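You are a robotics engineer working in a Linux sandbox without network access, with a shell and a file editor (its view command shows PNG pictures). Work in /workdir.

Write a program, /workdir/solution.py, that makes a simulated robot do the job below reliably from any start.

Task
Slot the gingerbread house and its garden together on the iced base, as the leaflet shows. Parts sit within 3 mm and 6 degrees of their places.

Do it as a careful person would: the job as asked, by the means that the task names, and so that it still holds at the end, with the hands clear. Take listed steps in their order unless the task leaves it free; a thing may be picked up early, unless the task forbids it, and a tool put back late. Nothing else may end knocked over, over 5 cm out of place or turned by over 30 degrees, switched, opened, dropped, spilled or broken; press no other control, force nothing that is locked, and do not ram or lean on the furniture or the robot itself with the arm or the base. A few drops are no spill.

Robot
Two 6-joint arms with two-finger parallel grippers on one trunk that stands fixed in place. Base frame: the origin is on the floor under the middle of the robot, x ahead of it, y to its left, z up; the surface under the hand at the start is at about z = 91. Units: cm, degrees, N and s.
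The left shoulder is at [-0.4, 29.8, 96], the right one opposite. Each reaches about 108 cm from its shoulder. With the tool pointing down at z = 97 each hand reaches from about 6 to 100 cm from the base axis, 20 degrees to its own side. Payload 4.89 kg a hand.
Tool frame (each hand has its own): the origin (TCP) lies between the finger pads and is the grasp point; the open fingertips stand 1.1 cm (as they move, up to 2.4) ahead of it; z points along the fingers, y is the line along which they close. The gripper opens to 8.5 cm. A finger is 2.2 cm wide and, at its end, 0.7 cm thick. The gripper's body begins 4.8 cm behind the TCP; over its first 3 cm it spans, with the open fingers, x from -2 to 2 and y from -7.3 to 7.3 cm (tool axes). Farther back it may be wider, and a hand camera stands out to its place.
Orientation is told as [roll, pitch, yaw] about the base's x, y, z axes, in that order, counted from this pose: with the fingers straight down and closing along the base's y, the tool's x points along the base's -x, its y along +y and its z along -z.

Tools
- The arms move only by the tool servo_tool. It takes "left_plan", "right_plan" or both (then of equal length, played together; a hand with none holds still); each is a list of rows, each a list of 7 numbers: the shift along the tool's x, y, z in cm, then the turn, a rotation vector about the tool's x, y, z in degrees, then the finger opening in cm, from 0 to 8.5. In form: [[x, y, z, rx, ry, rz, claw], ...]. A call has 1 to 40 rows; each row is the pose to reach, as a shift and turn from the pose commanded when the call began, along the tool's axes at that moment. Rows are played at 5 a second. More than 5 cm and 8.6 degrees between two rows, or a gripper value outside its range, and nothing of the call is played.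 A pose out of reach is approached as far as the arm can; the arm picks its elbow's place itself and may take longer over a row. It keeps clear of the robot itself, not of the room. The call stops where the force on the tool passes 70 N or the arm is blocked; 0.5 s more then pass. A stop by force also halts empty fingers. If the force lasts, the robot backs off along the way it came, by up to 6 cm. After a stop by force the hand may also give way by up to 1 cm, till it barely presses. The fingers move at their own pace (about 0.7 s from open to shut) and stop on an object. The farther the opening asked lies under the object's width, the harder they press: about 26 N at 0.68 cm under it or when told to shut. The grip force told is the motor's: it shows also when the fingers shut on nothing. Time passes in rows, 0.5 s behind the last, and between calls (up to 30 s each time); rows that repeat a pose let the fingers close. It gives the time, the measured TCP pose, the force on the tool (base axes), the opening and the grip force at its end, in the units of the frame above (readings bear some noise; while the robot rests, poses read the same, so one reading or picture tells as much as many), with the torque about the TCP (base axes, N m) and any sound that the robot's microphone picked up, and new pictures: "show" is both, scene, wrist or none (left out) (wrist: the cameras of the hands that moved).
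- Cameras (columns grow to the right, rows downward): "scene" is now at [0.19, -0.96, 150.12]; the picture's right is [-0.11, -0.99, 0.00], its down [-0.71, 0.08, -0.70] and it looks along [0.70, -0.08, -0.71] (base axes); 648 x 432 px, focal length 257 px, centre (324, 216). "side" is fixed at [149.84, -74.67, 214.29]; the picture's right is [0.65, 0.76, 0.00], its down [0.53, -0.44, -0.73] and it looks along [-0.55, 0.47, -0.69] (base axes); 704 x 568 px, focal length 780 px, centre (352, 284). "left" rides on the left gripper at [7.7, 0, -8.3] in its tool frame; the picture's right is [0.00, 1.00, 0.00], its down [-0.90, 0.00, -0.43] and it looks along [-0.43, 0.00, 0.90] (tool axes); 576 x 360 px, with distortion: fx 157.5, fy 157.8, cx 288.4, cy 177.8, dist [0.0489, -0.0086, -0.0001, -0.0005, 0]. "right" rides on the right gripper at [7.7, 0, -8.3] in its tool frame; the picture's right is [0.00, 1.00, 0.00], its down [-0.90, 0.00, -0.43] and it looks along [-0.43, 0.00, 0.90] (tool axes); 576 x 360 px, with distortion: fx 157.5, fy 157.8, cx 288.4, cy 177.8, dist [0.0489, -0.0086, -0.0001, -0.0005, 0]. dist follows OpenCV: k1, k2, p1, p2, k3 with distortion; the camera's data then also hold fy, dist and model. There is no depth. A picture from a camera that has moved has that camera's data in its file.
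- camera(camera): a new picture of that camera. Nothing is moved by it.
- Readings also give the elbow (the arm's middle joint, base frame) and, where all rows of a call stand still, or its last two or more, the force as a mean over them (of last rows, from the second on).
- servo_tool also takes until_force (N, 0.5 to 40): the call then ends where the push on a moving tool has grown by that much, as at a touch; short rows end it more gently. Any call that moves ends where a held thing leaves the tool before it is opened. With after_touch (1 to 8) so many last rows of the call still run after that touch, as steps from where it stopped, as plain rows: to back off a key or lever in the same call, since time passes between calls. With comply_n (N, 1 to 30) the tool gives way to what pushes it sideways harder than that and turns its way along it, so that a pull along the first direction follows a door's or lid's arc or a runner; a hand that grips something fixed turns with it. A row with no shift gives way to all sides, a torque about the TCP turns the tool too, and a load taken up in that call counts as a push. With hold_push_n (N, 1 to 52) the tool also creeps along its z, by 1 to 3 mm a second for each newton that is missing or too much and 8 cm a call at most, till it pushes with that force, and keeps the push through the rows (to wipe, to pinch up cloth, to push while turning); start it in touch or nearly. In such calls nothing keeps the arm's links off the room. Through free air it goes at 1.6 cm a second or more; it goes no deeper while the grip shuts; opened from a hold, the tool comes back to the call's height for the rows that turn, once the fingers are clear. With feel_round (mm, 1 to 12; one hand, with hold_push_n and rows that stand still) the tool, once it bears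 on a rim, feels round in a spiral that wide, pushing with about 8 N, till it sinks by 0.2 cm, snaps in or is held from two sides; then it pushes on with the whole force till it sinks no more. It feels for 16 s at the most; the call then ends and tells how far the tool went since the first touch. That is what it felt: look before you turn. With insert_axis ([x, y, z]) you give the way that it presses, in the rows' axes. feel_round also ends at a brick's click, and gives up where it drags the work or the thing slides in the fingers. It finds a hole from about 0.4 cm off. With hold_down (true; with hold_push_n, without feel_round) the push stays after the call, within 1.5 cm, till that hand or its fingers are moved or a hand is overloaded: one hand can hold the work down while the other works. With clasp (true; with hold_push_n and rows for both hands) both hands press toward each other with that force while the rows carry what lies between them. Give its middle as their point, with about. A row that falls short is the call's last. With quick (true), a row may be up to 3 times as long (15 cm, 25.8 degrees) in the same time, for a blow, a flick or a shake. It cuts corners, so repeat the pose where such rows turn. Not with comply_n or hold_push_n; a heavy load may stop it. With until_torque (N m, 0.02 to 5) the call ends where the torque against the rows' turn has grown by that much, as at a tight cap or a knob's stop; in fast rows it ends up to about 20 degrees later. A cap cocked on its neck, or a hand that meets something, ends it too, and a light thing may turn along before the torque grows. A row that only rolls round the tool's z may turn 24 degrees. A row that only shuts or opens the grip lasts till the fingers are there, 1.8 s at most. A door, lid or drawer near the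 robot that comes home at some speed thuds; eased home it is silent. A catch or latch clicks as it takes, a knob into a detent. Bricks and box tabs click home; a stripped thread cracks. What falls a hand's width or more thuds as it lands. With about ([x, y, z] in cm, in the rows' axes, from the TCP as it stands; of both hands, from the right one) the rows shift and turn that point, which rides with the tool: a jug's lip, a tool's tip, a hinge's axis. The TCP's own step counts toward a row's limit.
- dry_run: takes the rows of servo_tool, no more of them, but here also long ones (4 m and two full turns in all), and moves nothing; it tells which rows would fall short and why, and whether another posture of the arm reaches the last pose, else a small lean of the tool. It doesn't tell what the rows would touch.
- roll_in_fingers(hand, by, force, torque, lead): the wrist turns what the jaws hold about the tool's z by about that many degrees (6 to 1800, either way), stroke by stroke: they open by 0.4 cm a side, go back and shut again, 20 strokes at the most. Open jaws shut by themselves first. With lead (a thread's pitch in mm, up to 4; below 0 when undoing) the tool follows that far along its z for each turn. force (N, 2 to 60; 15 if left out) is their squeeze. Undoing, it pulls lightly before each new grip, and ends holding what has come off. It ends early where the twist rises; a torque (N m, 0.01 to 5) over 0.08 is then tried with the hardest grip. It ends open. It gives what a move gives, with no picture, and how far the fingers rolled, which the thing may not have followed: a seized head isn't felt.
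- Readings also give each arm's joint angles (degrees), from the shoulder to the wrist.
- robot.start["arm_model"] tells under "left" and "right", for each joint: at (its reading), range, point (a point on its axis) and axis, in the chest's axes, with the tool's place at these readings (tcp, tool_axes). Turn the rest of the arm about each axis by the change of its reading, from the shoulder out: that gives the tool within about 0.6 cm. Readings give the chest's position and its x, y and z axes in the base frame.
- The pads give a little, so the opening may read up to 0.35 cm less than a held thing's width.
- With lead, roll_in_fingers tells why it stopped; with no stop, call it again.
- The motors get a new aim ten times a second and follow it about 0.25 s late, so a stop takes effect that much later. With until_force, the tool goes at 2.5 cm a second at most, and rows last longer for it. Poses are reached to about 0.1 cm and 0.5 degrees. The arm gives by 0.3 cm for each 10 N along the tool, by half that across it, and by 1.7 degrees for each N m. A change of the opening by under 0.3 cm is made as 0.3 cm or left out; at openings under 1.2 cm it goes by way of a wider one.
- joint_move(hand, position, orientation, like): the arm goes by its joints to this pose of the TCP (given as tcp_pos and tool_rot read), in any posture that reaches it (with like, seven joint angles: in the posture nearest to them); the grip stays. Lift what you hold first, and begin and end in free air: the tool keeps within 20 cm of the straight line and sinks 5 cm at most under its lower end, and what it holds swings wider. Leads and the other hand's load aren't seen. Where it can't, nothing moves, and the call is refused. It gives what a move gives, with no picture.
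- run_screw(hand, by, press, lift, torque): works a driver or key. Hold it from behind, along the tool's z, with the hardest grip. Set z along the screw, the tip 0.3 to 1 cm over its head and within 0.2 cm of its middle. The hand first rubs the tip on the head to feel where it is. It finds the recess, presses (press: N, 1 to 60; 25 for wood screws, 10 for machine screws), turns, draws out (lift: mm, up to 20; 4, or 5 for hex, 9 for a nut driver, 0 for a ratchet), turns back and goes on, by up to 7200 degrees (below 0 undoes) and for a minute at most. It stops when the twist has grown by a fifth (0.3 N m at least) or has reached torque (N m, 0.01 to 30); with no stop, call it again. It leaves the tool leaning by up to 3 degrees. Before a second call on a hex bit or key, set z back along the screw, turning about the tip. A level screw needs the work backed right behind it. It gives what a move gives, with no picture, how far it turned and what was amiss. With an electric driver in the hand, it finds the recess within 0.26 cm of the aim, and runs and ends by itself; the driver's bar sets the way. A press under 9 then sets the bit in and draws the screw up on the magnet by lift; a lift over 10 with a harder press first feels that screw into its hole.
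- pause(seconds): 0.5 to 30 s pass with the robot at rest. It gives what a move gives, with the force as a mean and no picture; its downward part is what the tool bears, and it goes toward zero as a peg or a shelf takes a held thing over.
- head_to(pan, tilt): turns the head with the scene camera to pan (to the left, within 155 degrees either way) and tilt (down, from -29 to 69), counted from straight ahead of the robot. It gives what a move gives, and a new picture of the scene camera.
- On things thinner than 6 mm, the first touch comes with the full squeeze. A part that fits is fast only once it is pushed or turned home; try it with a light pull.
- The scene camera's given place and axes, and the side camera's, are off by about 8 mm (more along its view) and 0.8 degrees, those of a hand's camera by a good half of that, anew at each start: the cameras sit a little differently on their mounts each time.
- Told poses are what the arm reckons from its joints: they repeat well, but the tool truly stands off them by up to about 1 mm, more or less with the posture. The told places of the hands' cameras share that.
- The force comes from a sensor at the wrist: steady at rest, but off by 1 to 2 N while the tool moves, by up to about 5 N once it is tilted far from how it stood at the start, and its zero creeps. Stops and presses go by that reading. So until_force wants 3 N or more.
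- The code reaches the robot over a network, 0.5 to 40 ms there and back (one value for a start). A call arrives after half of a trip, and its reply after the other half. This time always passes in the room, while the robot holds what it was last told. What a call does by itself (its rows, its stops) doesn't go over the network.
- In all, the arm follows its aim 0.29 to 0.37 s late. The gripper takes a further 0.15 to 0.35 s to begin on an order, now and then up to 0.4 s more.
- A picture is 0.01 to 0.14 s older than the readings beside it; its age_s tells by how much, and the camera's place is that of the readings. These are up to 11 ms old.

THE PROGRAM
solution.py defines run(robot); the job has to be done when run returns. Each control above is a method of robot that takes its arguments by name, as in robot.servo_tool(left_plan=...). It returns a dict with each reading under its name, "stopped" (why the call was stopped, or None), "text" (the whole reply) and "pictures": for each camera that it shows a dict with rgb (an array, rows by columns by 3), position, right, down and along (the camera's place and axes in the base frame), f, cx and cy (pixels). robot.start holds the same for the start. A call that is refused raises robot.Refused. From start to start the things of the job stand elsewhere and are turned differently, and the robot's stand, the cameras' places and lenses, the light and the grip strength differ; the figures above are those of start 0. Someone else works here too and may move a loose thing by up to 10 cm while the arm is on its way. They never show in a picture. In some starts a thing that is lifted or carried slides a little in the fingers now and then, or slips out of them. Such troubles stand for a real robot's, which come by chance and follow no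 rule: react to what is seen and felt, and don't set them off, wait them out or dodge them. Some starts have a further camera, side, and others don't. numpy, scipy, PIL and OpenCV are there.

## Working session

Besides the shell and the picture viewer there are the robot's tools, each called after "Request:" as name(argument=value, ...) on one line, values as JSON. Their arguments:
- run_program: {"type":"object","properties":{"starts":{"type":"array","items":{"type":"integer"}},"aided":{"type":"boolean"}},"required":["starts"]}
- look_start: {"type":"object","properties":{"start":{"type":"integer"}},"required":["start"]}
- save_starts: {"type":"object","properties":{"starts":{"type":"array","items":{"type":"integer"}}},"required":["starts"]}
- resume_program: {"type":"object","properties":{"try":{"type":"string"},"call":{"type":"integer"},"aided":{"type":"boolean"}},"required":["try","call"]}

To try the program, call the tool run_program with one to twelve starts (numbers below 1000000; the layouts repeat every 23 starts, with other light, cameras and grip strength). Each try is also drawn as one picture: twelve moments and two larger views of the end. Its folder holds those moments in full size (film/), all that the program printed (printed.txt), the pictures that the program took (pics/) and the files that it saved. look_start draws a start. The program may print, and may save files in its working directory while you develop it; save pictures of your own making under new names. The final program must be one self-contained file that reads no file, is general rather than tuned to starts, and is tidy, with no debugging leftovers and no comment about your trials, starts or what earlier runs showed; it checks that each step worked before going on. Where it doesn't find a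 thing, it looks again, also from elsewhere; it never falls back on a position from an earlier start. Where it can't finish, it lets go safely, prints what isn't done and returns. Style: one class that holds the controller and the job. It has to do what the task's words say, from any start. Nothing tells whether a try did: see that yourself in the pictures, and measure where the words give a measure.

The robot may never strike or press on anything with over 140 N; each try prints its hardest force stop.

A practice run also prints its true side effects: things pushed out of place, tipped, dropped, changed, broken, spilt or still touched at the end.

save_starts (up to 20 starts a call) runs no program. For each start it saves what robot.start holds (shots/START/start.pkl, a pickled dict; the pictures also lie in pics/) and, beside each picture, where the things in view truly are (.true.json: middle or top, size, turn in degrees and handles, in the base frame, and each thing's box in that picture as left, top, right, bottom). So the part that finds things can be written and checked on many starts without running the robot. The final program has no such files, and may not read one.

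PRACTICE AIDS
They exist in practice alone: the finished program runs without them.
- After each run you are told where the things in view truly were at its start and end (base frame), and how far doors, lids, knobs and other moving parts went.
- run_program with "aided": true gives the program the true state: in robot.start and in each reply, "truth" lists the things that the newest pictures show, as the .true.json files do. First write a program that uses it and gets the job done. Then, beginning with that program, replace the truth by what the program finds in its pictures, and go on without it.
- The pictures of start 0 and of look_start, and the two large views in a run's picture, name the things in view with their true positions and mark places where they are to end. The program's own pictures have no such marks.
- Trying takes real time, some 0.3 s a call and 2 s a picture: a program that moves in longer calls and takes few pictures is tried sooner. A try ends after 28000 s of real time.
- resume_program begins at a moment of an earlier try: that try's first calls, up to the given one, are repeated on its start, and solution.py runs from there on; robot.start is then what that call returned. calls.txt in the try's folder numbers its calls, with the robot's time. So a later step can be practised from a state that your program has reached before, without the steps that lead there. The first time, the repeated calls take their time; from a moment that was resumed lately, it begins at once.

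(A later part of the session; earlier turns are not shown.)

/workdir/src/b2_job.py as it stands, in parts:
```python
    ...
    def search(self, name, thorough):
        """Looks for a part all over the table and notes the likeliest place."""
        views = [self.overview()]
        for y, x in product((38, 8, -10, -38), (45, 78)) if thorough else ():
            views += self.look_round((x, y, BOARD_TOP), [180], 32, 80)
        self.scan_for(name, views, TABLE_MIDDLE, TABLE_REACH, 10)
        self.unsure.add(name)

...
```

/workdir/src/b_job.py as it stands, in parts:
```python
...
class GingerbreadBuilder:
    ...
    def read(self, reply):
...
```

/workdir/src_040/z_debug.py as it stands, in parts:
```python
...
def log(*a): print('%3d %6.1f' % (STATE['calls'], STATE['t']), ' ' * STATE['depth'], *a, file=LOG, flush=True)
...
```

```bash
cd /workdir && awk '$1>=200' runs/042_start80/log.txt | sed 's/  */ /g; s/\[ /[/g' | cut -c1-210
```

```text
202 667.0 let_go door gable base off place [-0.04 0. 0.09 0.27 0.02 0.12] 
202 667.0 place door gable True lean 4 joints [31. 7. 90. 100. 92. -39.] 
209 691.8 recognise_base#49 True mid [49.86 1.34 93.41] yaw 69.4 tilt 4.3 [0.96, 0.98, 0.99] 
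209 691.8 recognise#50 door gable False off place [0.1 0.06 -0.19 5.43 2.37 -0.67] [0.09, 0.02, 0.04] 
216 716.3 recognise_base#51 True mid [49.84 1.35 93.41] yaw 69.3 tilt 4.4 [1.0, 0.82, 0.99] 
216 716.3 recognise#52 door gable False off place [0.03 0.16 -0.1 5.92 3.24 -0.65] [0.25, 0.11, 0.18] 
222 733.6 tumble door gable 0.50 0.77 mid [46.62 -2.48 99.63] yaw -110.7 tilt 20.7 (4s)
222 733.6 recognise#53 door gable True mid [46.62 -2.48 99.63] yaw -110.7 tilt 20.7 [0.81, 0.72, 0.76] (4s)
228 752.9 tumble door gable 0.61 0.70 mid [46.65 -2.5 99.59] yaw 68.9 tilt 20.9 
228 752.9 recognise#54 door gable True mid [46.65 -2.5 99.59] yaw 68.9 tilt 20.9 [0.67, 0.75, 0.69] 
233 779.4 set_fingers right ask 0.60 gap 0.69 grip 0.1 
235 784.0 set_fingers right ask 0.54 gap 0.52 grip 36.5 
235 784.0 take door gable right True gap 0.52 grip 36.5 lean 21 joints [40. 5. 104. 122. 107. -31.] F [-1.06 1.14 0.07] 
236 787.9 STOP stopped in row 18 (right hand): the held thing left the tool; the commanded pose is now the measured one
242 805.3 recognise_base#55 True mid [49.84 1.33 93.38] yaw 69.4 tilt 4.4 [0.9, 0.8, 0.99] 
242 805.3 tumble door gable 0.14 0.07 mid [48.77 -1.67 98.04] yaw 68.1 tilt 18.3 
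242 805.3 measure_held#56 door gable False slip [0. 0. 0. -0. -0. 0.] [0.01, 0.0, 0.0] (5s)
247 820.5 recognise_base#57 True mid [49.85 1.33 93.39] yaw 69.4 tilt 4.4 [0.85, 0.88, 0.99] 
247 820.5 tumble door gable 0.22 0.06 mid [48.79 -1.17 100.58] yaw 70.4 tilt 20.4 
247 820.5 measure_held#58 door gable False slip [0. 0. 0. -0. -0. 0.] [0.0, 0.04, 0.0] (4s)
248 830.1 place door gable False lean 4 joints [31. 7. 90. 101. 92. -39.] (10s)
248 830.1 lower door gable height 13.06 F [-1.1 1. -0.2] grip 0.1 
250 836.0 let_go door gable mid [47.84 -2.99 95.93] yaw 69.6 tilt 4.3 
250 836.0 set_down door gable mid [47.84 -2.99 95.93] yaw 69.6 tilt 4.3 
256 850.8 tumble door gable 0.60 0.67 mid [45.33 -1.92 99.13] yaw -110.6 tilt 35.5 
256 850.8 recognise#59 door gable True mid [45.33 -1.92 99.13] yaw -110.6 tilt 35.5 [0.71, 0.62, 0.66] (4s)
262 871.8 tumble door gable 0.58 0.64 mid [45.34 -1.91 98.99] yaw -110.9 tilt 35.4 
262 871.8 recognise#60 door gable True mid [45.34 -1.91 98.99] yaw -110.9 tilt 35.4 [0.67, 0.67, 0.57] (4s)
268 903.1 set_fingers left ask 6.30 gap 6.44 grip 3.5 
270 907.8 set_fingers left ask 6.24 gap 6.36 grip 5.2 
270 907.8 take door gable left MAKESHIFT True gap 6.36 grip 5.2 lean 40 joints [28. 38. 61. 60. 86. 6.] F [-3.2 -2.83 1. ] 
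279 941.1 tumble door gable 0.46 0.60 mid [44.85 6.68 108.61] yaw -60.6 tilt 37.5 
283 958.5 set_fingers right ask 0.60 gap 0.60 grip 1.4 
285 963.3 set_fingers right ask 0.54 gap 0.52 grip 37.9 
285 963.3 take door gable right True gap 0.52 grip 37.9 lean 38 joints [43. -2. 110. 146. 99. 101.] F [0.53 1.34 0.6 ] 
287 969.1 hand_over door gable left -> right (7s)
296 1003.2 recognise_base#61 True mid [49.84 1.43 93.4 ] yaw 69.4 tilt 4.5 [0.9, 0.93, 0.98] 
296 1003.2 measure_held#62 door gable True slip [0.03 0.03 -0.15 -0.18 0.17 0.19] [0.47, 0.58, 0.88] 
299 1009.8 recognise_base#63 True mid [49.84 1.45 93.4 ] yaw 69.5 tilt 4.4 [0.93, 0.99] 
299 1009.8 measure_held#64 door gable True slip [0.02 0.03 -0.16 -0.18 0.21 0.22] [0.6, 0.82] 
300 1012.1 align right door gable foot [0.02 0.04 -0.09] turn [0.26 -0.18 -0.05] F [-1.73 0.86 -1.36] 
301 1018.1 STOP stopped in row 27 (right hand): touch; the commanded pose now lies on the row's line, as far along as the tool got
301 1018.1 lower door gable height 0.09 F [-0.9 1.3 -0.4] grip 37.8 
305 1026.2 let_go door gable base off place [-0.01 -0.02 0.1 0.26 -0.08 -0.04] 
305 1026.2 place door gable True lean 4 joints [30. 7. 90. 101. 92. -39.] (4s)
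312 1051.0 recognise_base#65 True mid [49.83 1.47 93.46] yaw 69.3 tilt 3.9 [0.97, 0.92, 0.99] 
312 1051.0 recognise#66 door gable False off place [0.2 0.03 -0.02 6.75 -0.04 -0.19] [0.09, 0.01, 0.01] 
319 1075.5 recognise_base#67 True mid [49.83 1.46 93.42] yaw 69.3 tilt 4.4 [1.0, 0.96, 1.0] 
319 1075.5 recognise#68 door gable False off place [-0.08 0.07 0.28 1.23 -0.83 -4.23] [0.07, 0.02, 0.08] 
325 1094.1 tumble door gable 0.62 0.56 mid [44.12 -1.45 98.07] yaw -110.8 tilt 50.9 
325 1094.1 recognise#69 door gable True mid [44.12 -1.45 98.07] yaw -110.8 tilt 50.9 [0.46, 0.52, 0.7] (4s)
331 1113.5 tumble door gable 0.59 0.53 mid [44. -1.44 98. ] yaw -110.6 tilt 52.6 
331 1113.5 recognise#70 door gable True mid [44. -1.44 98. ] yaw -110.6 tilt 52.6 [0.62, 0.52, 0.43] (4s)
337 1143.3 set_fingers left ask 6.30 gap 6.40 grip 3.6 
337 1143.3 take door gable left MAKESHIFT True gap 6.40 grip 3.6 lean 37 joints [29. 36. 65. 64. 87. 8.] F [-2.74 -1.86 1.53] 
346 1172.3 tumble door gable 0.58 0.65 mid [44.57 6.47 108.7 ] yaw -60.0 tilt 46.5 
350 1189.0 set_fingers right ask 0.60 gap 0.60 grip 0.1 
352 1193.4 set_fingers right ask 0.54 gap 0.60 grip 0.2 
354 1198.0 set_fingers right ask 0.47 gap 0.56 grip 8.5 
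354 1198.0 take door gable right True gap 0.56 grip 8.5 lean 46 joints [44. -2. 117. 160. 101. 99.] F [-1.02 1.45 -1.03] 
356 1203.8 hand_over door gable left -> right (5s)
364 1234.4 recognise_base#71 True mid [49.83 1.46 93.42] yaw 69.3 tilt 4.2 [0.8, 0.95, 0.99] 
364 1234.4 tumble door gable 0.42 0.40 mid [47.85 -2.86 104.14] yaw 68.8 tilt 4.0 
364 1234.4 measure_held#72 door gable True slip [0. 0.03 -0.1 -0.24 0.39 0.21] [0.24, 0.58, 0.49] 
367 1243.1 recognise_base#73 True mid [49.82 1.45 93.44] yaw 69.4 tilt 4.0 [0.94, 0.99] 
367 1243.1 tumble door gable 0.43 0.63 mid [48.07 -2.87 101.6 ] yaw 69.1 tilt 4.0 
367 1243.1 measure_held#74 door gable True slip [0.02 0.05 -0.14 -0.36 0.36 0.25] [0.59, 0.6] 
369 1248.2 align right door gable foot [0.04 0.02 -0.04] turn [-0.45 -0.08 -0.01] F [-0.75 1.15 -1.7 ] 
371 1255.8 lower door gable height -0.06 F [-0.65 0.85 -0.44] grip 8.1 
375 1263.8 let_go door gable base off place [0.01 -0.03 -0.04 -0.45 -0.08 -0.01] 
375 1263.8 place door gable True lean 5 joints [31. 7. 91. 102. 92. -39.] (8s)
382 1288.4 recognise_base#75 True mid [49.82 1.47 93.43] yaw 69.2 tilt 4.1 [0.95, 0.98, 0.99] 
382 1288.4 recognise#76 door gable True off place [0.02 -0.02 -0.04 -0.38 0.04 0.27] [0.62, 0.53, 0.6] 
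382 1288.4 assemble door gable ==== True (91s)
389 1316.3 recognise#77 wall 1 True off rack [0.01 0.04 -0.03 -0.13 0.09 0.04] [0.93, 0.95, 0.79] 
394 1337.1 set_fingers left ask 0.60 gap 0.76 grip 6.4 
394 1337.1 take wall 1 left True gap 0.76 grip 6.4 lean 0 joints [-1. 21. 88. 109. 90. 88.] F [-1. 0.38 0.19] 
401 1363.2 recognise_base#78 True mid [49.79 1.46 93.42] yaw 69.5 tilt 3.9 [1.0, 0.93, 0.97] 
401 1363.2 measure_held#79 wall 1 True slip [-0.12 -0. -0.03 -0.08 0.37 -0.02] [0.81, 0.6, 0.86] 
404 1371.3 recognise_base#80 True mid [49.81 1.48 93.39] yaw 69.5 tilt 3.9 [0.93, 0.97] 
404 1371.3 measure_held#81 wall 1 True slip [-0.12 -0. -0.04 -0.03 0.26 -0.03] [0.8, 0.89] 
404 1371.3 way_in wall 1 5 stages aside [0. 0.] ['off place [0.07 -0.07 -0.02 0.34 0.08 1.1 ]', 'off place [0.03 0.07 0.03 -8.01 -0.05 -0.06]'] 
410 1381.4 align left wall 1 foot [-0.06 -0.04 0.07] turn [0.35 -0.21 -0.06] F [-0.01 0.6 -0.74] 
414 1403.7 STOP stopped in row 8 (left hand): touch; the commanded pose now lies on the row's line, as far along as the tool got
415 1405.3 STOP stopped in row 5 (left hand): touch; the commanded pose now lies on the row's line, as far along as the tool got
416 1406.8 STOP stopped in row 5 (left hand): touch; the commanded pose now lies on the row's line, as far along as the tool got
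416 1406.8 lower wall 1 height 2.54 F [-0.8 1.1 1. ] grip 6.7 
420 1418.7 recognise_base#82 True mid [49.8 1.44 93.44] yaw 69.6 tilt 3.4 [0.91, 0.84] 
420 1418.7 measure_held#83 wall 1 True slip [-0.02 -0. -0.08 -0.05 -2.83 0.01] [0.72, 0.94] 
420 1418.7 way_in wall 1 5 stages aside [0.15 0. ] ['off place [-0.09 0.39 0.35 -7.11 0.37 -0.1 ]', 'off place [0.06 -0.03 -0.05 -0.91 -0.02 0.23]'] 
422 1423.7 align left wall 1 foot [-0.02 -0.02 -0.08] turn [0.29 0.36 -0.2 ] F [-0.6 0.56 -0.28] 
424 1438.7 STOP stopped in row 29 (left hand): touch; the commanded pose now lies on the row's line, as far along as the tool got
425 1440.2 STOP stopped in row 5 (left hand): touch; the commanded pose now lies on the row's line, as far along as the tool got
425 1440.2 lower wall 1 height 3.41 F [-0.8 0.6 0.9] grip 5.8 
429 1451.0 recognise_base#84 True mid [49.78 1.43 93.42] yaw 69.6 tilt 3.7 [0.9, 0.97] 
429 1451.0 measure_held#85 wall 1 True slip [-0.01 -0.01 -0.06 -0.04 -2.88 0.02] [0.67, 0.94] 
430 1458.0 place wall 1 False lean 2 joints [41. 13. 84. 98. 92. 21.] (11s)
434 1478.7 lower wall 1 height -0.04 F [0.1 1.01 0.7 ] grip 6.2 
436 1484.5 let_go wall 1 board off rack [0.14 0.05 -0.04 -0.05 0.1 -0.33] 
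436 1484.5 set_down wall 1 off rack [0.14 0.05 -0.04 -0.05 0.1 -0.33] 
442 1501.5 recognise#86 wall 1 True off rack [0.17 0.04 -0.04 -0.09 0.1 -0.28] [0.86, 0.91, 0.9] 
447 1522.6 set_fingers left ask 0.60 gap 0.69 grip 29.7 
447 1522.6 take wall 1 left True gap 0.69 grip 29.7 lean 10 joints [4. 22. 87. 109. 100. 92.] F [-1.42 0.43 -0.08] 
454 1548.9 recognise_base#87 True mid [49.79 1.42 93.42] yaw 69.5 tilt 4.0 [0.99, 0.92, 0.96] 
454 1548.9 measure_held#88 wall 1 True slip [-0.05 -0. 0.25 -0.15 1.34 -0.04] [0.87, 0.84, 0.67] 
455 1557.5 place wall 1 False lean 14 joints [44. 6. 93. 111. 97. 22.] (5s)
458 1577.4 lower wall 1 height -0.03 F [-0.47 -0.27 0.45] grip 29.7 
460 1583.2 let_go wall 1 board off rack [0.07 0.06 -0.03 0.05 -0.11 -0.19] 
460 1583.2 set_down wall 1 off rack [0.07 0.06 -0.03 0.05 -0.11 -0.19] 
466 1600.2 recognise#89 wall 1 True off rack [0.03 0.07 -0.05 -0.05 -0.06 -0.12] [0.78, 0.94, 0.75] 
467 1605.3 reach_for wall 1 NO GRASP 
473 1628.0 recognise#90 wall 1 True off rack [0.08 0.09 -0.06 -0.06 0.08 -0.15] [0.93, 0.82, 0.73] 
474 1633.0 reach_for wall 1 NO GRASP 
480 1656.8 recognise#91 wall 1 True off rack [0.08 0.11 -0.05 -0.06 0.13 -0.39] [0.92, 0.65, 0.87] 
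481 1661.7 reach_for wall 1 NO GRASP 
487 1686.0 recognise#92 wall 1 True off rack [0.05 0.09 -0.05 0.02 0.27 -0.3 ] [0.9, 0.66, 0.82] 
488 1690.9 reach_for wall 1 NO GRASP 
494 1714.8 recognise#93 wall 1 True off rack [0.03 0.12 -0.06 -0. 0.32 -0.39] [0.9, 0.58, 0.87] 
495 1719.7 reach_for wall 1 NO GRASP 
501 1743.8 recognise#94 wall 1 True off rack [0.05 0.1 -0.05 0.07 0.35 -0.32] [0.69, 0.74, 0.82] 
502 1748.8 reach_for wall 1 NO GRASP 
508 1772.9 recognise#95 wall 1 True off rack [0.05 0.12 -0.05 0.06 0.32 -0.27] [0.98, 0.7, 0.85] 
508 1772.9 assemble wall 1 ==== False (45s)
```

View /workdir/runs/042_start80/film.png

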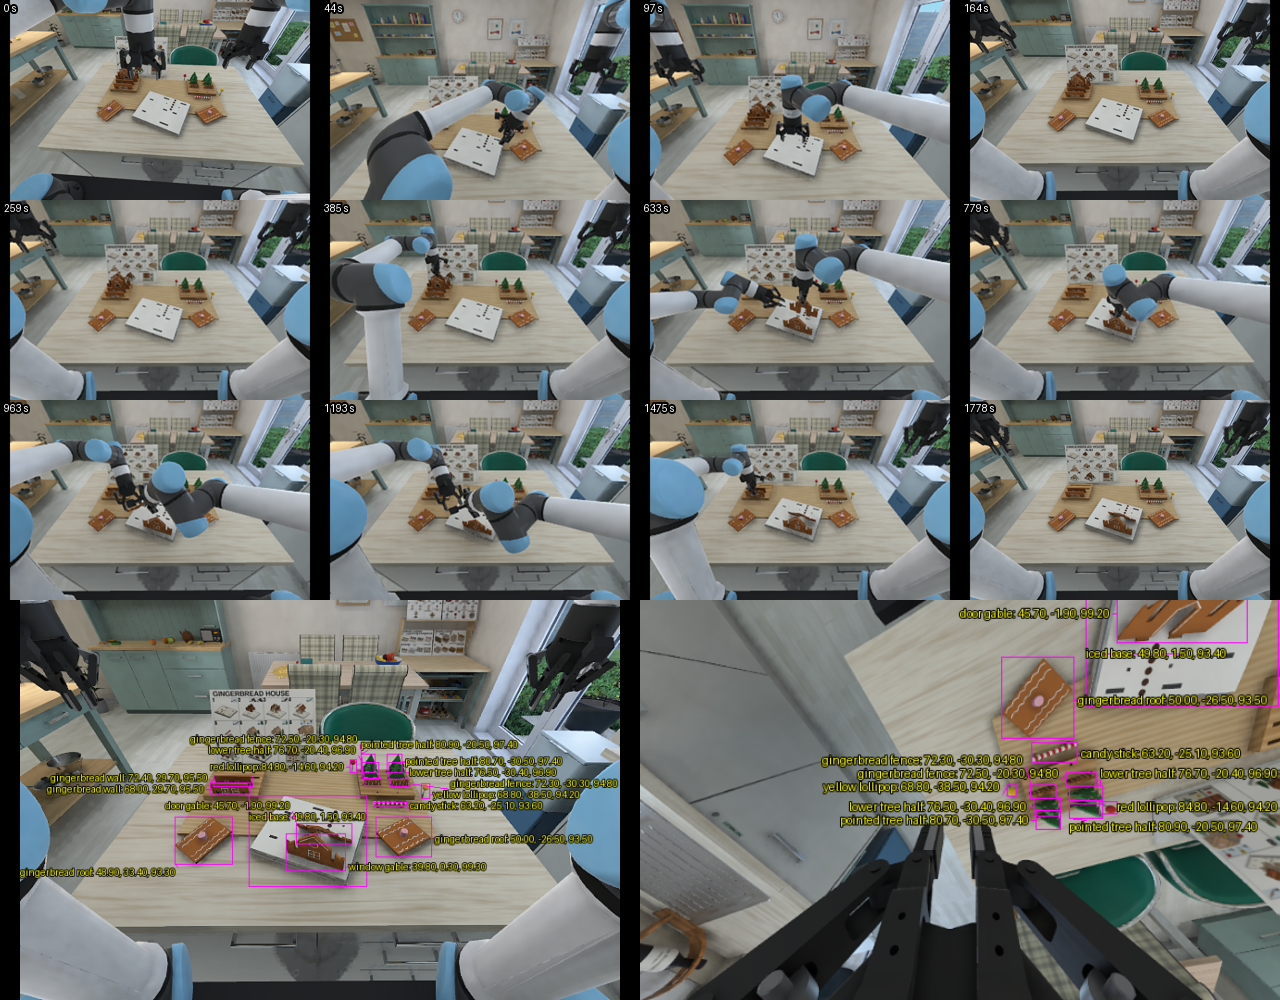

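```bash
cd /workdir && awk '$1<=202' runs/042_start80/log.txt | tail -45 | sed 's/  */ /g; s/\[ /[/g' | cut -c1-190; sed -n 195,212p runs/042_start80/calls.txt | cut -c1-250; ls runs/042_start80/pics | awk -F_ '$1>=196 && $1<=225' | tr '\n' ' '
```

```text
103 332.9 scan#28 yellow lollipop 0.78 mid [68.78 -38.4 94. ] yaw 0.0 tilt 0.0 
103 332.9 find_stick#29 yellow lollipop 1.42 [0.53 0.76 0.14] mid [68.77 -38.5 94.23] yaw 0.0 tilt 0.9 
103 332.9 recognise#30 yellow lollipop True mid [68.77 -38.5 94.23] yaw 0.0 tilt 0.9 [1.0, 0.8, 0.97] 
111 362.0 recognise#31 window gable True off rack [-0.01 0.06 -0.03 0.05 0.03 -0.09] [0.81, 0.59, 0.76] 
117 387.1 set_fingers left ask 0.60 gap 0.76 grip 9.4 
117 387.1 take window gable left True gap 0.76 grip 9.4 lean 0 joints [-1. 38. 54. 92. 90. 88.] F [-0.44 -0.28 0.35] 
127 427.3 recognise_base#32 True mid [49.87 1.34 93.41] yaw 69.4 tilt 4.4 [0.92, 0.99, 0.99] 
127 427.3 measure_held#33 window gable True slip [0.08 -0.01 0.06 -0.02 0.6 0.02] [0.74, 0.59, 0.86] 
130 433.0 recognise_base#34 True mid [49.87 1.33 93.41] yaw 69.4 tilt 4.3 [0.99, 0.98] 
130 433.0 measure_held#35 window gable True slip [0.08 -0.01 -0.01 -0. 0.36 0.01] [0.76, 0.9] 
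131 434.8 align left window gable foot [0.01 0.04 0.01] turn [-0.45 0.21 -0.13] F [0.07 -0.51 -0.93] 
132 441.3 STOP stopped in row 29 (left hand): touch; the commanded pose now lies on the row's line, as far along as the tool got
133 442.6 lower window gable height 0.01 F [0.46 -0.53 -1.51] grip 9.7 
137 451.1 let_go window gable base off place [0.01 -0.04 0.1 -0.45 0.21 -0.13] 
137 451.1 place window gable True lean 4 joints [38. 2. 97. 102. 92. -73.] 
144 476.2 recognise_base#36 True mid [49.88 1.32 93.39] yaw 69.4 tilt 4.5 [0.94, 0.95, 0.93] 
144 476.2 recognise#37 window gable True off place [0.02 0.02 0.06 0.05 0.12 -0.16] [0.86, 0.92, 0.9] 
144 476.2 assemble window gable ==== True (6s)
150 498.3 recognise#38 door gable True off rack [0.03 0.06 -0.03 0.06 0.05 -0.15] [0.74, 0.61, 0.77] 
155 518.9 set_fingers left ask 0.60 gap 0.64 grip 27.5 
155 518.9 take door gable left True gap 0.64 grip 27.5 lean 0 joints [-1. 31. 65. 96. 90. 88.] F [-0.66 -0.52 -0.31] 
163 549.3 recognise_base#39 True mid [49.88 1.34 93.4 ] yaw 69.3 tilt 4.4 [0.97, 1.0, 1.0] 
163 549.3 measure_held#40 door gable True slip [-0.02 -0.03 -0.06 0.12 0.04 -0.07] [0.81, 0.76, 0.81] 
166 555.5 recognise_base#41 True mid [49.88 1.34 93.39] yaw 69.3 tilt 4.3 [0.99, 0.98] 
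166 555.5 measure_held#42 door gable True slip [-0.04 -0.03 -0.07 0.1 0.04 -0.06] [0.69, 0.8] 
166 555.5 align left door gable foot [-0.03 -0.02 0.02] turn [0.04 -0.03 0.14] F [-0.3 -0.33 -0.74] 
167 562.5 STOP stopped in row 28 (left hand): touch; the commanded pose now lies on the row's line, as far along as the tool got
167 562.5 lower door gable height 0.09 F [-0.2 -0.4 0. ] grip 27.8 
171 570.6 let_go door gable base off place [-0.03 0.02 0.09 0.04 0.07 0.15] 
171 570.6 place door gable True lean 4 joints [36. 13. 83. 100. 92. -75.] 
178 591.9 recognise_base#43 True mid [49.87 1.35 93.42] yaw 69.3 tilt 4.3 [0.98, 0.99, 1.0] 
178 591.9 recognise#44 door gable True off place [-0.05 0.12 0.22 -16.71 0.13 -0.07] [0.71, 0.57, 0.53] 
183 615.5 set_fingers right ask 0.60 gap 0.69 grip 0.1 
185 619.9 set_fingers right ask 0.54 gap 0.64 grip 4.4 
185 619.9 take door gable right True gap 0.64 grip 4.4 lean 21 joints [39. 6. 104. 121. 107. -31.] F [-1.28 0.67 0.56] 
192 642.8 recognise_base#45 True mid [49.87 1.33 93.41] yaw 69.4 tilt 4.4 [0.93, 0.96, 0.99] 
192 642.8 measure_held#46 door gable True slip [0.13 0.03 0.05 -0.28 -0.36 0.2 ] [0.49, 0.69, 0.93] 
195 649.1 recognise_base#47 True mid [49.87 1.35 93.41] yaw 69.4 tilt 4.3 [0.93, 0.99] 
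195 649.1 measure_held#48 door gable True slip [0.06 0.03 0.01 -0.23 -0.51 0.24] [0.47, 0.86] 
196 651.3 align right door gable foot [0.04 -0.02 0.01] turn [0.27 0.02 0.12] F [-0.85 0.04 -0.38] 
197 657.4 STOP stopped in row 28 (right hand): touch; the commanded pose now lies on the row's line, as far along as the tool got
198 658.9 STOP stopped in row 5 (right hand): touch; the commanded pose now lies on the row's line, as far along as the tool got
198 658.9 lower door gable height 0.08 F [-0.9 1.2 -0.1] grip 4.1 
202 667.0 let_go door gable base off place [-0.04 0. 0.09 0.27 0.02 0.12] 
202 667.0 place door gable True lean 4 joints [31. 7. 90. 100. 92. -39.] 
195 649.1 s servo_tool
196 651.3 s servo_tool
197 657.4 s servo_tool
198 658.9 s servo_tool
199 660.0 s servo_tool
200 661.1 s servo_tool
201 663.5 s servo_tool
202 667.0 s servo_tool
203 673.2 s servo_tool
204 678.2 s servo_tool
205 679.3 s servo_tool
206 684.5 s servo_tool
207 685.6 s servo_tool
208 690.7 s servo_tool
209 691.8 s servo_tool
210 700.4 s servo_tool
211 702.5 s servo_tool
212 703.6 s servo_tool
199_right.json 199_right.png 201_right.json 201_right.png 202_left.json 202_left.png 204_right.json 204_right.png 205_left.json 205_left.png 207_right.json 207_right.png 208_left.json 208_left.png 214_right.json 214_right.png 216_right.json 216_right.png 218_right.json 218_right.png 222_right.json 222_right.png 
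```

```bash
cd /workdir && cat > gab.py <<'E'
import glob,re
for d in sorted(glob.glob('runs/04[012]_*'))+sorted(glob.glob('runs/03[6-9]_*')):
    try: L=open(d+'/log.txt').read().splitlines()
    except: continue
    tilt=[l.split()[-1] for l in L if 'calibrate right' in l]
    out=[]
    for g in ('window gable','door gable'):
        t=[re.search(r'gap (\S+) grip (\S+)',l).groups() for l in L if 'take '+g in l and 'True' in l]
        r=[re.search(r'off place \[([^]]*)\]',l).group(1).split()[3] for l in L if 'recognise#' in l and g in l and 'off place' in l]
        out.append('%s %s'%(' '.join('%s/%s'%x for x in t[:2]),r[:2]))
    w=[re.findall(r'off place \[([^]]*)\]',l) for l in L if 'way_in wall' in l]
    w=[[x.split()[3] for x in q] for q in w[:1]]
    if t: print(d[5:],tilt[:1],' | '.join(out),w)
E
python3 gab.py | sed "s/'//g"
```

```text
040_start23 [0.1] 0.77/8.6 [0.15] | 0.64/27.8 [-0.41] [[0.33, -0.07]]
040_start24 [0.1] 0.68/20.9 [0.14, 0.09] | 0.73/21.2 [0.02, 0.25] [[0.23, -0.13]]
040_start28 [0.1] 0.77/4.8 [-0.14, 0.32] | 0.77/5.3 [-0.21, -0.17] [[-0.03, 0.02]]
040_start30 [3.6] 0.75/5.4 [-0.02, 0.5] | 0.75/5.7 [-0.06, 0.8] [[0.03, -0.03]]
040_start31 [0.1] 0.76/5.9 [-0.1, 0.14] | 0.76/8.0 [-0.12, 0.18] [[0.4, 0.18]]
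040_start33 [0.0] 0.69/25.8 [0.06, -0.03] | 0.69/25.4 [0.28, -0.11] [[0.13, -0.06]]
040_start35 [0.2] 0.76/4.1 [0.24, -0.19] | 0.76/4.9 [0.11, 0.22] [[0.19, 0.2]]
040_start37 [0.1] 0.71/18.5 [-0.13, -0.09] | 0.75/4.3 [-0.33, 0.14] [[0.1, 0.19]]
040_start38 [5.6] 0.75/5.4 [-7.75, 0.1] | 0.75/5.3 [-7.93, 0.74] [[-7.53, -7.64]]
040_start40 [4.9] 0.71/18.3 [9.16, 2.4] | 0.76/5.4 [-0.08, 2.28] [[0.16, 8.92]]
040_start41 [0.1] 0.75/4.0 [0.15, -0.75] | 0.75/5.5 [-0.04, -0.08] [[0.17, 0.13]]
040_start42 [3.9] 0.68/28.5 [-0.01, 0.26] | 0.68/29.8 [-0.25, -0.18] [[-0.34, 0.21]]
041_start46 [0.0] 0.77/4.6 [-0.03] | 0.77/5.8 [-0.01] [[0.04, -0.08]]
041_start48 [0.0] 0.68/28.9 [0.33, -0.18] | 0.68/27.9 [0.44, 0.4] [[0.49, -0.03]]
041_start49 [3.2] 0.76/16.6 [0.27, -0.13] | 0.76/4.5 [0.12, -0.27] [[0.13, 0.3]]
041_start50 [0.0] 0.67/23.3 [-0.28, -0.33] | 0.67/23.4 [0.01, 0.23] [[0.24, 0.48]]
041_start52 [0.0] 0.76/7.8 [0.08, -0.17] | 0.72/23.6 [-0.19, -0.15] [[0., -0.03]]
041_start55 [3.6] 0.76/5.1 [0.27, 0.13] | 0.76/7.3 [-0.09, 0.27] [[0.37, 0.13]]
041_start57 [4.2] 0.77/7.6 [0.2, 0.27] | 0.67/22.5 0.64/25.1 [-12.49, -15.22] [[0.72, 0.09]]
041_start59 [0.1] 0.76/7.3 [-0.13, 0.33] | 0.69/26.9 [-0.16, 0.36] [[0.34, 0.09]]
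041_start62 [0.1] 0.73/17.7 [0.06, -0.53] | 0.77/4.2 [0., -0.48] [[0.03, -0.11]]
041_start63 [5.1] 0.76/6.0 [7.7, -0.1] | 0.76/8.7 [-0.21, 1.79] [[0.02, 7.85]]
041_start66 [0.0] 0.75/18.7 [0.17, 0.38] | 0.75/6.4 [0.03, 0.63] [[0.41, -0.03]]
041_start67 [0.1] 0.76/4.4 [0.02, 0.09] | 0.76/7.6 [0.04, 0.21] [[0.05, 0.14]]
042_start68 [0.0] 0.73/21.6 [0.16, 0.23] | 0.76/4.7 [0.08, 0.23] [[0.38, 0.13]]
042_start69 [0.1] 0.77/5.9 [0.09, 0.37] | 0.77/8.8 [-0.26, -0.94] [[-0.03, 0.05]]
042_start70 [0.0] 0.76/5.8 [0.05, -0.08] | 0.76/9.5 [0.18, -0.21] [[0.02, 0.17]]
042_start72 [3.2] 0.76/3.8 [0.08, -0.16] | 0.76/6.0 [0.25, -0.06] [[0.19, 0.11]]
042_start73 [0.1] 0.75/4.5 [-0.07, 0.02] | 0.75/4.3 [-0., 0.07] [[0.22, 0.14]]
042_start74 [0.1] 0.72/21.1 [0.07, 0.44] | 0.76/5.6 [0.23, -0.02] [[0.08, -0.07]]
042_start76 [3.6] 0.75/5.7 [0.13, 0.] | 0.75/8.9 [0.09, 0.34] [[0.24, 0.17]]
042_start77 [0.0] 0.73/21.8 [0.19, -0.09] | 0.76/4.8 [-0.01, 0.04] [[0.22, 0.14]]
042_start78 [3.6] 0.76/5.5 [-0.21, 0.08] | 0.76/7.8 [-0.46, 0.67] [[-0.02, -0.18]]
042_start79 [0.1] 0.76/5.3 [0.12, -0.28] | 0.76/6.4 [-0.23, -0.07] [[0.01, 0.3]]
042_start80 [4.3] 0.76/9.4 [0.05] | 0.64/27.5 0.64/4.4 [-16.71, 5.43] [[0.34, -8.01]]
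042_start85 [0.1] 0.78/9.0 [-0.18, -0.26] | 0.65/25.3 [-0.81, 0.67] [[0.23, -0.]]
036_start11 [4.4] 0.72/23.2 0.72/5.7 [-0.1, 0.04] | 0.76/7.2 [-7.84, 0.54] [[-7.64, -0.1]]
036_start16 [0.1] 0.76/5.5 [0.03, 0.16] | 0.76/8.6 [-0.13, 0.03] [[0.19, 0.06]]
036_start2 [0.1] 0.78/6.5 [0.04, -0.] | 0.78/9.6 [-0.01, -0.49] [[0.05, 0.04]]
036_start21 [0.1] 0.68/26.7 [-0.12, -0.62] | 0.65/25.3 [-0.31, -0.06] [[0.36, -0.35]]
036_start3 [3.2] 0.75/5.7 [-0.04, 0.05] | 0.75/9.1 [-0.18, -0.24] [[0.12, 0.13]]
036_start6 [0.0] 0.75/4.1 [0.23, -0.27] | 0.75/5.7 [0.25, -0.18] [[0.14, 0.07]]
```

```bash
cd /workdir && grep -n "def \|^class " src/b_job.py src/b2_job.py | awk -F: '{printf "%s:%s:%s\n",$1,$2,$3}' | sed 's/src\///; s/    def //; s/(self, /(/' | cut -c1-100 | tr '\n' ';' 
```

```text
b_job.py:56:def by_faces(*spots);b_job.py:102:def kind_of(name);b_job.py:106:def is_plate(name);b_job.py:110:def is_support(name);b_job.py:114:def tries(name);b_job.py:123:def spread(shift, turn);b_job.py:131:def yaw_of(matrix);b_job.py:135:def slanted(azimuth, elevation, distance);b_job.py:139:def cheapest_first(choices);b_job.py:144:def strain(joints);b_job.py:152:class GingerbreadBuilder;b_job.py:155:__init__(robot);b_job.py:169:put(name, world_pose, parent=None);b_job.py:174:lose(name, near);b_job.py:180:forget(name);b_job.py:184:pose_of(name, view=None);b_job.py:192:middle_of(name);b_job.py:195:pieces_of(name, view=None);b_job.py:203:riders(name);b_job.py:206:load_of(hand);b_job.py:211:top_at(points, *without);b_job.py:217:clearance(hand, joints, gap, limit, ignore=(), load=(), other_joints=None);b_job.py:233:read(reply);b_job.py:243:play(hand, rows, **options);b_job.py:253:set_fingers(hand, opening);b_job.py:258:glide(hand, goal, pace=0.4, touch=None);b_job.py:270:shift(hand, by, pace=0.4, touch=None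);b_job.py:274:leg(hand, start, end);b_job.py:285:withdrawn(hand, tool, back, rise);b_job.py:295:route(hand, goal);b_job.py:313:    is_clear(joints);b_job.py:320:    is_open(a, b);b_job.py:341:travel(hand, goal);b_job.py:358:park(*hands);b_job.py:365:make_way_for(hand);b_job.py:373:told_pose(picture);b_job.py:376:view_from(camera, picture);b_job.py:381:snap(hand);b_job.py:385:overview(pan=0, tilt=42);b_job.py:392:viewpoints(hand, point, offsets, roll=None, clear_to=4, postures=());b_job.py:416:look(hand, *sight, **options);b_job.py:421:look_round(point, azimuths, distance, elevation);b_job.py:430:cast(origins, rays, view=None, without=());b_job.py:442:edges(name, view, reach);b_job.py:456:    either_side(width);b_job.py:481:edge_errors(edges);b_job.py:490:pair_edges(names, views, reach);b_job.py:493:agreement(names, views);b_job.py:499:match(names, views);b_job.py:504:choose_pose(name, choices, merit);b_job.py:512:fit(spreads, views, reach=4, seen=None);b_job.py:520:    errors(trial);b_job.py:534:note_tint(view);b_job.py:541:probes(name, members);b_job.py:565:unexplained(view, members);b_job.py:578:sights(views, members);b_job.py:582:scan(name, views, around, extent, heights, yaws, attitude=SAME);b_job.py:598:    layer(colour, z);b_job.py:620:tumble(name, views, doubt);b_job.py:630:    scores(turns, middles);b_job.py:642:    varied(turns, middles, count, size);b_job.py:669:stick_scores(name, view, ways);b_job.py:684:find_stick(name, views, doubt);b2_job.py:4:survey(self);b2_job.py:23:calibrate(hand);b2_job.py:46:landmarks(self);b2_job.py:50:recognise_base(views);b2_job.py:63:locate_board(self);b2_job.py:75:search(name, thorough);b2_job.py:83:scan_for(name, views, around, extent, yaw_step);b2_job.py:93:measure_seated(name, views);b2_job.py:117:measure_loose(name, views);b2_job.py:138:recognise(name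, views);b2_job.py:150:locate(name);b2_job.py:174:is_placed(name);b2_job.py:196:holds(name);b2_job.py:218:seats(name);b2_job.py:227:makeshift_holds(name);b2_job.py:236:aim_for(name);b2_job.py:241:drift(name);b2_job.py:253:over_place(name, seat, height, aside=(0, 0));b2_job.py:258:pick_poses(place, hold);b2_job.py:263:place_poses(name, hold, seat);b2_job.py:269:effort(hand, tools);b2_job.py:278:has_room(grasp, name, tools, margin=0.1);b2_job.py:288:seats_for(hand, name, hold);b2_job.py:299:grasps(name, hands, tried);b2_job.py:314:choose(name, hands, tried=());b2_job.py:327:strokes(name);b2_job.py:333:    room(shift);b2_job.py:347:drags(name);b2_job.py:363:bare_spots(hand, radius);b2_job.py:371:handy_places(grasp, name);b2_job.py:394:grip(grasp);b2_job.py:403:is_holding(grasp);b2_job.py:407:carry_to(grasp, goal);b2_job.py:410:draw_back(grasp);b2_job.py:414:let_go(grasp, name, parent=None);b2_job.py:422:reach_for(name, grasps);b2_job.py:430:take(grasp, name);b2_job.py:450:hold_out(grasp, name);b2_job.py:474:hand_over(grasp, name);b2_job.py:491:drag(name);b2_job.py:503:ease_home(grasp, name);b2_job.py:518:show(grasp, spot);b2_job.py:530:measure_stick(grasp, name);b2_job.py:553:measure_held(grasp, name, views, reach);b2_job.py:595:watch(grasp, name, goal, veer);b2_job.py:609:way_in(name, seat, aside);b2_job.py:634:align(hand, name, wanted);b2_job.py:657:lower(grasp, name, place, way);b2_job.py:672:try_seat(grasp, name, seat, aside, cameras);b2_job.py:676:    has_room();b2_job.py:703:free_seats(grasp, name);b2_job.py:711:place(grasp, name);b2_job.py:732:set_down(grasp, name, origin);b2_job.py:755:move(grasp, name);b2_job.py:768:assemble(name);b2_job.py:790:inspect(self);b2_job.py:804:build(self);
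```

```bash
cd /workdir && sed -n 1,150p src/b_job.py
```

```text
# ---------------------------------------------------------------- the job

# Where each part stands in its rack, in the frame of the board that carries both racks.
RACKED = {
    "wall 1": (0, -9, 0.3), "wall 2": (0, -4.5, 0.3),
    "door gable": (0, 0, 1.5), "window gable": (0, 4.5, 1.5),
    "fence 1": (50, -3.2, 1.5), "fence 2": (60, -3.2, 1.5),
    "lower tree half 1": (50, 1, 1.5), "lower tree half 2": (60, 1, 1.5),
    "pointed tree half 1": (50, 5.2, 0.3), "pointed tree half 2": (60, 5.2, 0.3),
    "candy stick": (55, -12.4, 1.4)}
LOOSE = ("roof 1", "roof 2", "red lollipop", "yellow lollipop")

# The leaflet's steps in their order: where each part ends, in the frame of the base.
CROSSWISE = (0, 0, 90)
HOLE_DEPTH = 1.2
PLACES = {
    "window gable": pose((-4.5, 8.5, 0)), "door gable": pose((-4.5, -0.5, 0)),
    "wall 1": pose((-9.5, 4, 0), CROSSWISE), "wall 2": pose((0.5, 4, 0), CROSSWISE),
    "roof 1": pose((-8.22, 4, 8.75), (0, -45, 0)),
    "roof 2": pose((-0.78, 4, 8.75), (0, 45, 0)) @ HALF_TURN,
    "candy stick": pose((-4.5, 4, 12.75), CROSSWISE),
    "lower tree half 1": pose((9.5, 5.5, 0)), "lower tree half 2": pose((9.5, -4.5, 0)),
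    "pointed tree half 1": pose((9.5, 5.5, 0), CROSSWISE),
    "pointed tree half 2": pose((9.5, -4.5, 0), CROSSWISE),
    "red lollipop": pose((-8.5, -5.5, STICK - HOLE_DEPTH)),
    "yellow lollipop": pose((-0.5, -5.5, STICK - HOLE_DEPTH)),
    "fence 1": pose((-10.1, -9.2, 0)), "fence 2": pose((1.1, -9.2, 0))}

# The plates that a part slots onto, and the height at which its slots catch them.
SUPPORTS = {"wall 1": ("door gable", "window gable"), "wall 2": ("door gable", "window gable"),
            "pointed tree half 1": ("lower tree half 1",),
            "pointed tree half 2": ("lower tree half 2",)}
CATCH = {"wall": 3.0, "pointed tree half": 3.8}
UNCOVERED = ("candy stick", "pointed tree half", "red lollipop", "yellow lollipop", "fence")
ON_RIDGE = ("roof", "candy stick")  # nothing but friction keeps these from moving along it

# pinch: the height at which the fingers take the part, foot: that of its lowest end,
# entry: how far over its place it first may touch, width: what lies between the pads,
# opening: that of the fingers as they come and go.
Handling = namedtuple("Handling", "pinch foot entry width opening")
HANDLING = {
    "window gable": Handling(9.3, -1.2, 1.2, 0.8, 2.0),
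    "door gable": Handling(9.3, -1.2, 1.2, 0.8, 2.0),
    "wall": Handling(4.7, 0, 7.4, 0.8, 2.0),
    "roof": Handling(1.6, 0, 0.9, 2.05, 3.6),
    "candy stick": Handling(0.68, 0, 0.6, 1.2, 2.4),
    "lower tree half": Handling(6.5, -1.2, 1.2, 0.8, 2.0),
    "pointed tree half": Handling(8.72, 0, 7.5, 0.8, 1.8),
    "red lollipop": Handling(0, -STICK, HOLE_DEPTH, 2.15, 3.6),
    "yellow lollipop": Handling(0, -STICK, HOLE_DEPTH, 2.15, 3.6),
    "fence": Handling(2.0, -1.2, 1.2, 0.8, 1.8)}


def by_faces(*spots):
    """Holds on a plate's faces at these x and z, the fingers pointing so far from its z axis."""
    return [((x, 0, z), pose(turn=(0, -turn, 0))[:3, 2], Y, 0.8, 2) for x, z, turn in spots]


# Other ways to take a part, the best first, for when it lies so that the usual one is barred. Each gives
# where the finger tips end, the way that they point, the line along which they close, the width between
# them and their opening.
GABLE_HOLDS = [((6.75, 0.15, 4.25), Y, X, 2.55, 2.8),
               *by_faces((3.2, 6.6, 135), (6.2, 2.3, 90), (5.9, 1.4, 45), (3, 1, 0))]
TREE_HOLDS = [((0, 0.2, 3.9), Y, X, 5.2, 6.4), ((0, 0.2, 1.3), Y, X, 6.4, 7.4), ((0, 0.2, 6.3), Y, X, 3.7, 4.8),
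              *by_faces((0.9, 2.2, 90), (1.1, 2.3, 45), (0.7, 3.9, 120), (0, 1.5, 0))]
STICK_HOLDS = [(0.3 * way - 2.7 * UP, way, np.cross(way, UP), 0.65, 1.4)
               for way in (pose(turn=(0, 0, turn))[:3, 0] for turn in range(0, 91, 15))]
MAKESHIFTS = {
    "window gable": GABLE_HOLDS, "door gable": [((4.75, 0.2, 2.6), Y, X, 6.5, 7.6), *GABLE_HOLDS],
    "wall": [*[((x, 0.2, 3), Y, UP, 6, 7) for x in (3.4, 5.7, 1.7, 0)], ((5.68, 0.15, 1.3), Y, X, 1.45, 1.7),
             *by_faces((4.8, 4.4, 90), (2.7, 1.4, 0), (0, 1.4, 0), (2.7, 1.8, 40), (3.3, 4.5, 170))],
    "fence": [((0, 0.2, 1.4), Y, X, 6, 7), ((0.6, 0.2, 1.05), Y, UP, 4.5, 5.5),
              *by_faces((1.7, 1.2, 90), (1.4, 0.9, 45), (0, 0.3, 0))],
    "roof": [((-3.3, 0, 0), X, UP, 0.8, 2), ((0, -4.9, 0), Y, UP, 0.8, 2)], "candy stick": [],
    "lower tree half": TREE_HOLDS, "pointed tree half": TREE_HOLDS,
    "red lollipop": STICK_HOLDS, "yellow lollipop": STICK_HOLDS}

# hold: the tool's pose in the part's frame.
Grasp = namedtuple("Grasp", "hand hold width opening makeshift")

TABLE_FRONT, TABLE_MIDDLE, TABLE_REACH = 30, (62, 3), (36, 62)
MEETING_POINTS = list(product((45, 57, 69), (-24, -12, 0, 12, 24), (108, 116)))
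SKY = directions_all_round(160)[88:]
WAYS_OUT = [(0, 4), (0, 8), (9, 0), (0, 13), (8, 8), (0, 19), (20, 0), (0, 26), (16, 14)]
DETOURS = np.array([(15, 0, 0, 0, 0, 0), (0, 15, 0, 15, 0, 0), (0, 0, 15, 15, 0, 0)])
JOINT_WEIGHTS = np.array([1, 1, 0.7, 0.4, 0.4, 0.2])
AT_REST = (-23, 0, 62, 62, 90, 0)
FULL_GAP = 8.5
APPROACH, LIFT, HOVER, STROKE = 4.5, 3.2, 3.0, 3.4
TOUCH, SEATED = 3.5, 0.35
ATTEMPTS = 8
SQUEEZES, LIGHT_GRIP = (0.2, 0.26, 0.33, 0.4, 0.5), 3.5  # gingerbread keeps a dent from about 7 N on

# Where to try again, along a part and across it, when it has met a rim.
TRIES = np.array([[(0, 0), (0, 1), (0, -1), (1, 0), (-1, 0)],
                  [(0, 0), (0, 2), (0, -2), (2, 0), (-2, 0)],
                  [(0, 0), (1, 1), (-1, -1), (1, -1), (-1, 1)]])


def kind_of(name):
    return name.rstrip(" 12")


def is_plate(name):
    return HANDLING[kind_of(name)].width < 1


def is_support(name):
    return any(name in supports for supports in SUPPORTS.values())


def tries(name):
    """Where to aim a part, beside its place: rounds of tries."""
    if kind_of(name) in CATCH:
        return TRIES[..., ::-1] * (0.15, 0.1)
    if "roof" in name:
        return TRIES * (0.1, 0.05) + (0.12, 0)  # it slides down to the gables' lips by itself
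    return TRIES * (0.11 if "lollipop" in name else (0.14 if is_plate(name) else 0.06, 0.055))


def spread(shift, turn):
    """How far a pose may be off: along its axes, and about them."""
    return np.r_[np.broadcast_to(shift, 3), np.broadcast_to(turn, 3)].astype(float)


IN_SLOT = spread((0.04, 0.05, 0.04), (1.5, 0.2, 0.5))


def yaw_of(matrix):
    return np.degrees(np.arctan2(matrix[1, 0], matrix[0, 0]))


def slanted(azimuth, elevation, distance):
    return carry(pose(turn=(0, 0, azimuth)) @ pose(turn=(0, -elevation, 0)), (distance, 0, 0))


def cheapest_first(choices):
    """Sorts tuples by the cost that each begins with."""
    return sorted(choices, key=lambda choice: choice[0])


def strain(joints):
    """A cost for postures near the arm's limits."""
    if joints is None:
        return np.inf
    return (max(35 - joints[2], 0) / 8 + max(-15 - joints[0], 0) / 10
            + ((joints[4] - 90) / 50) ** 2 + (joints[5] / 150) ** 6)
```

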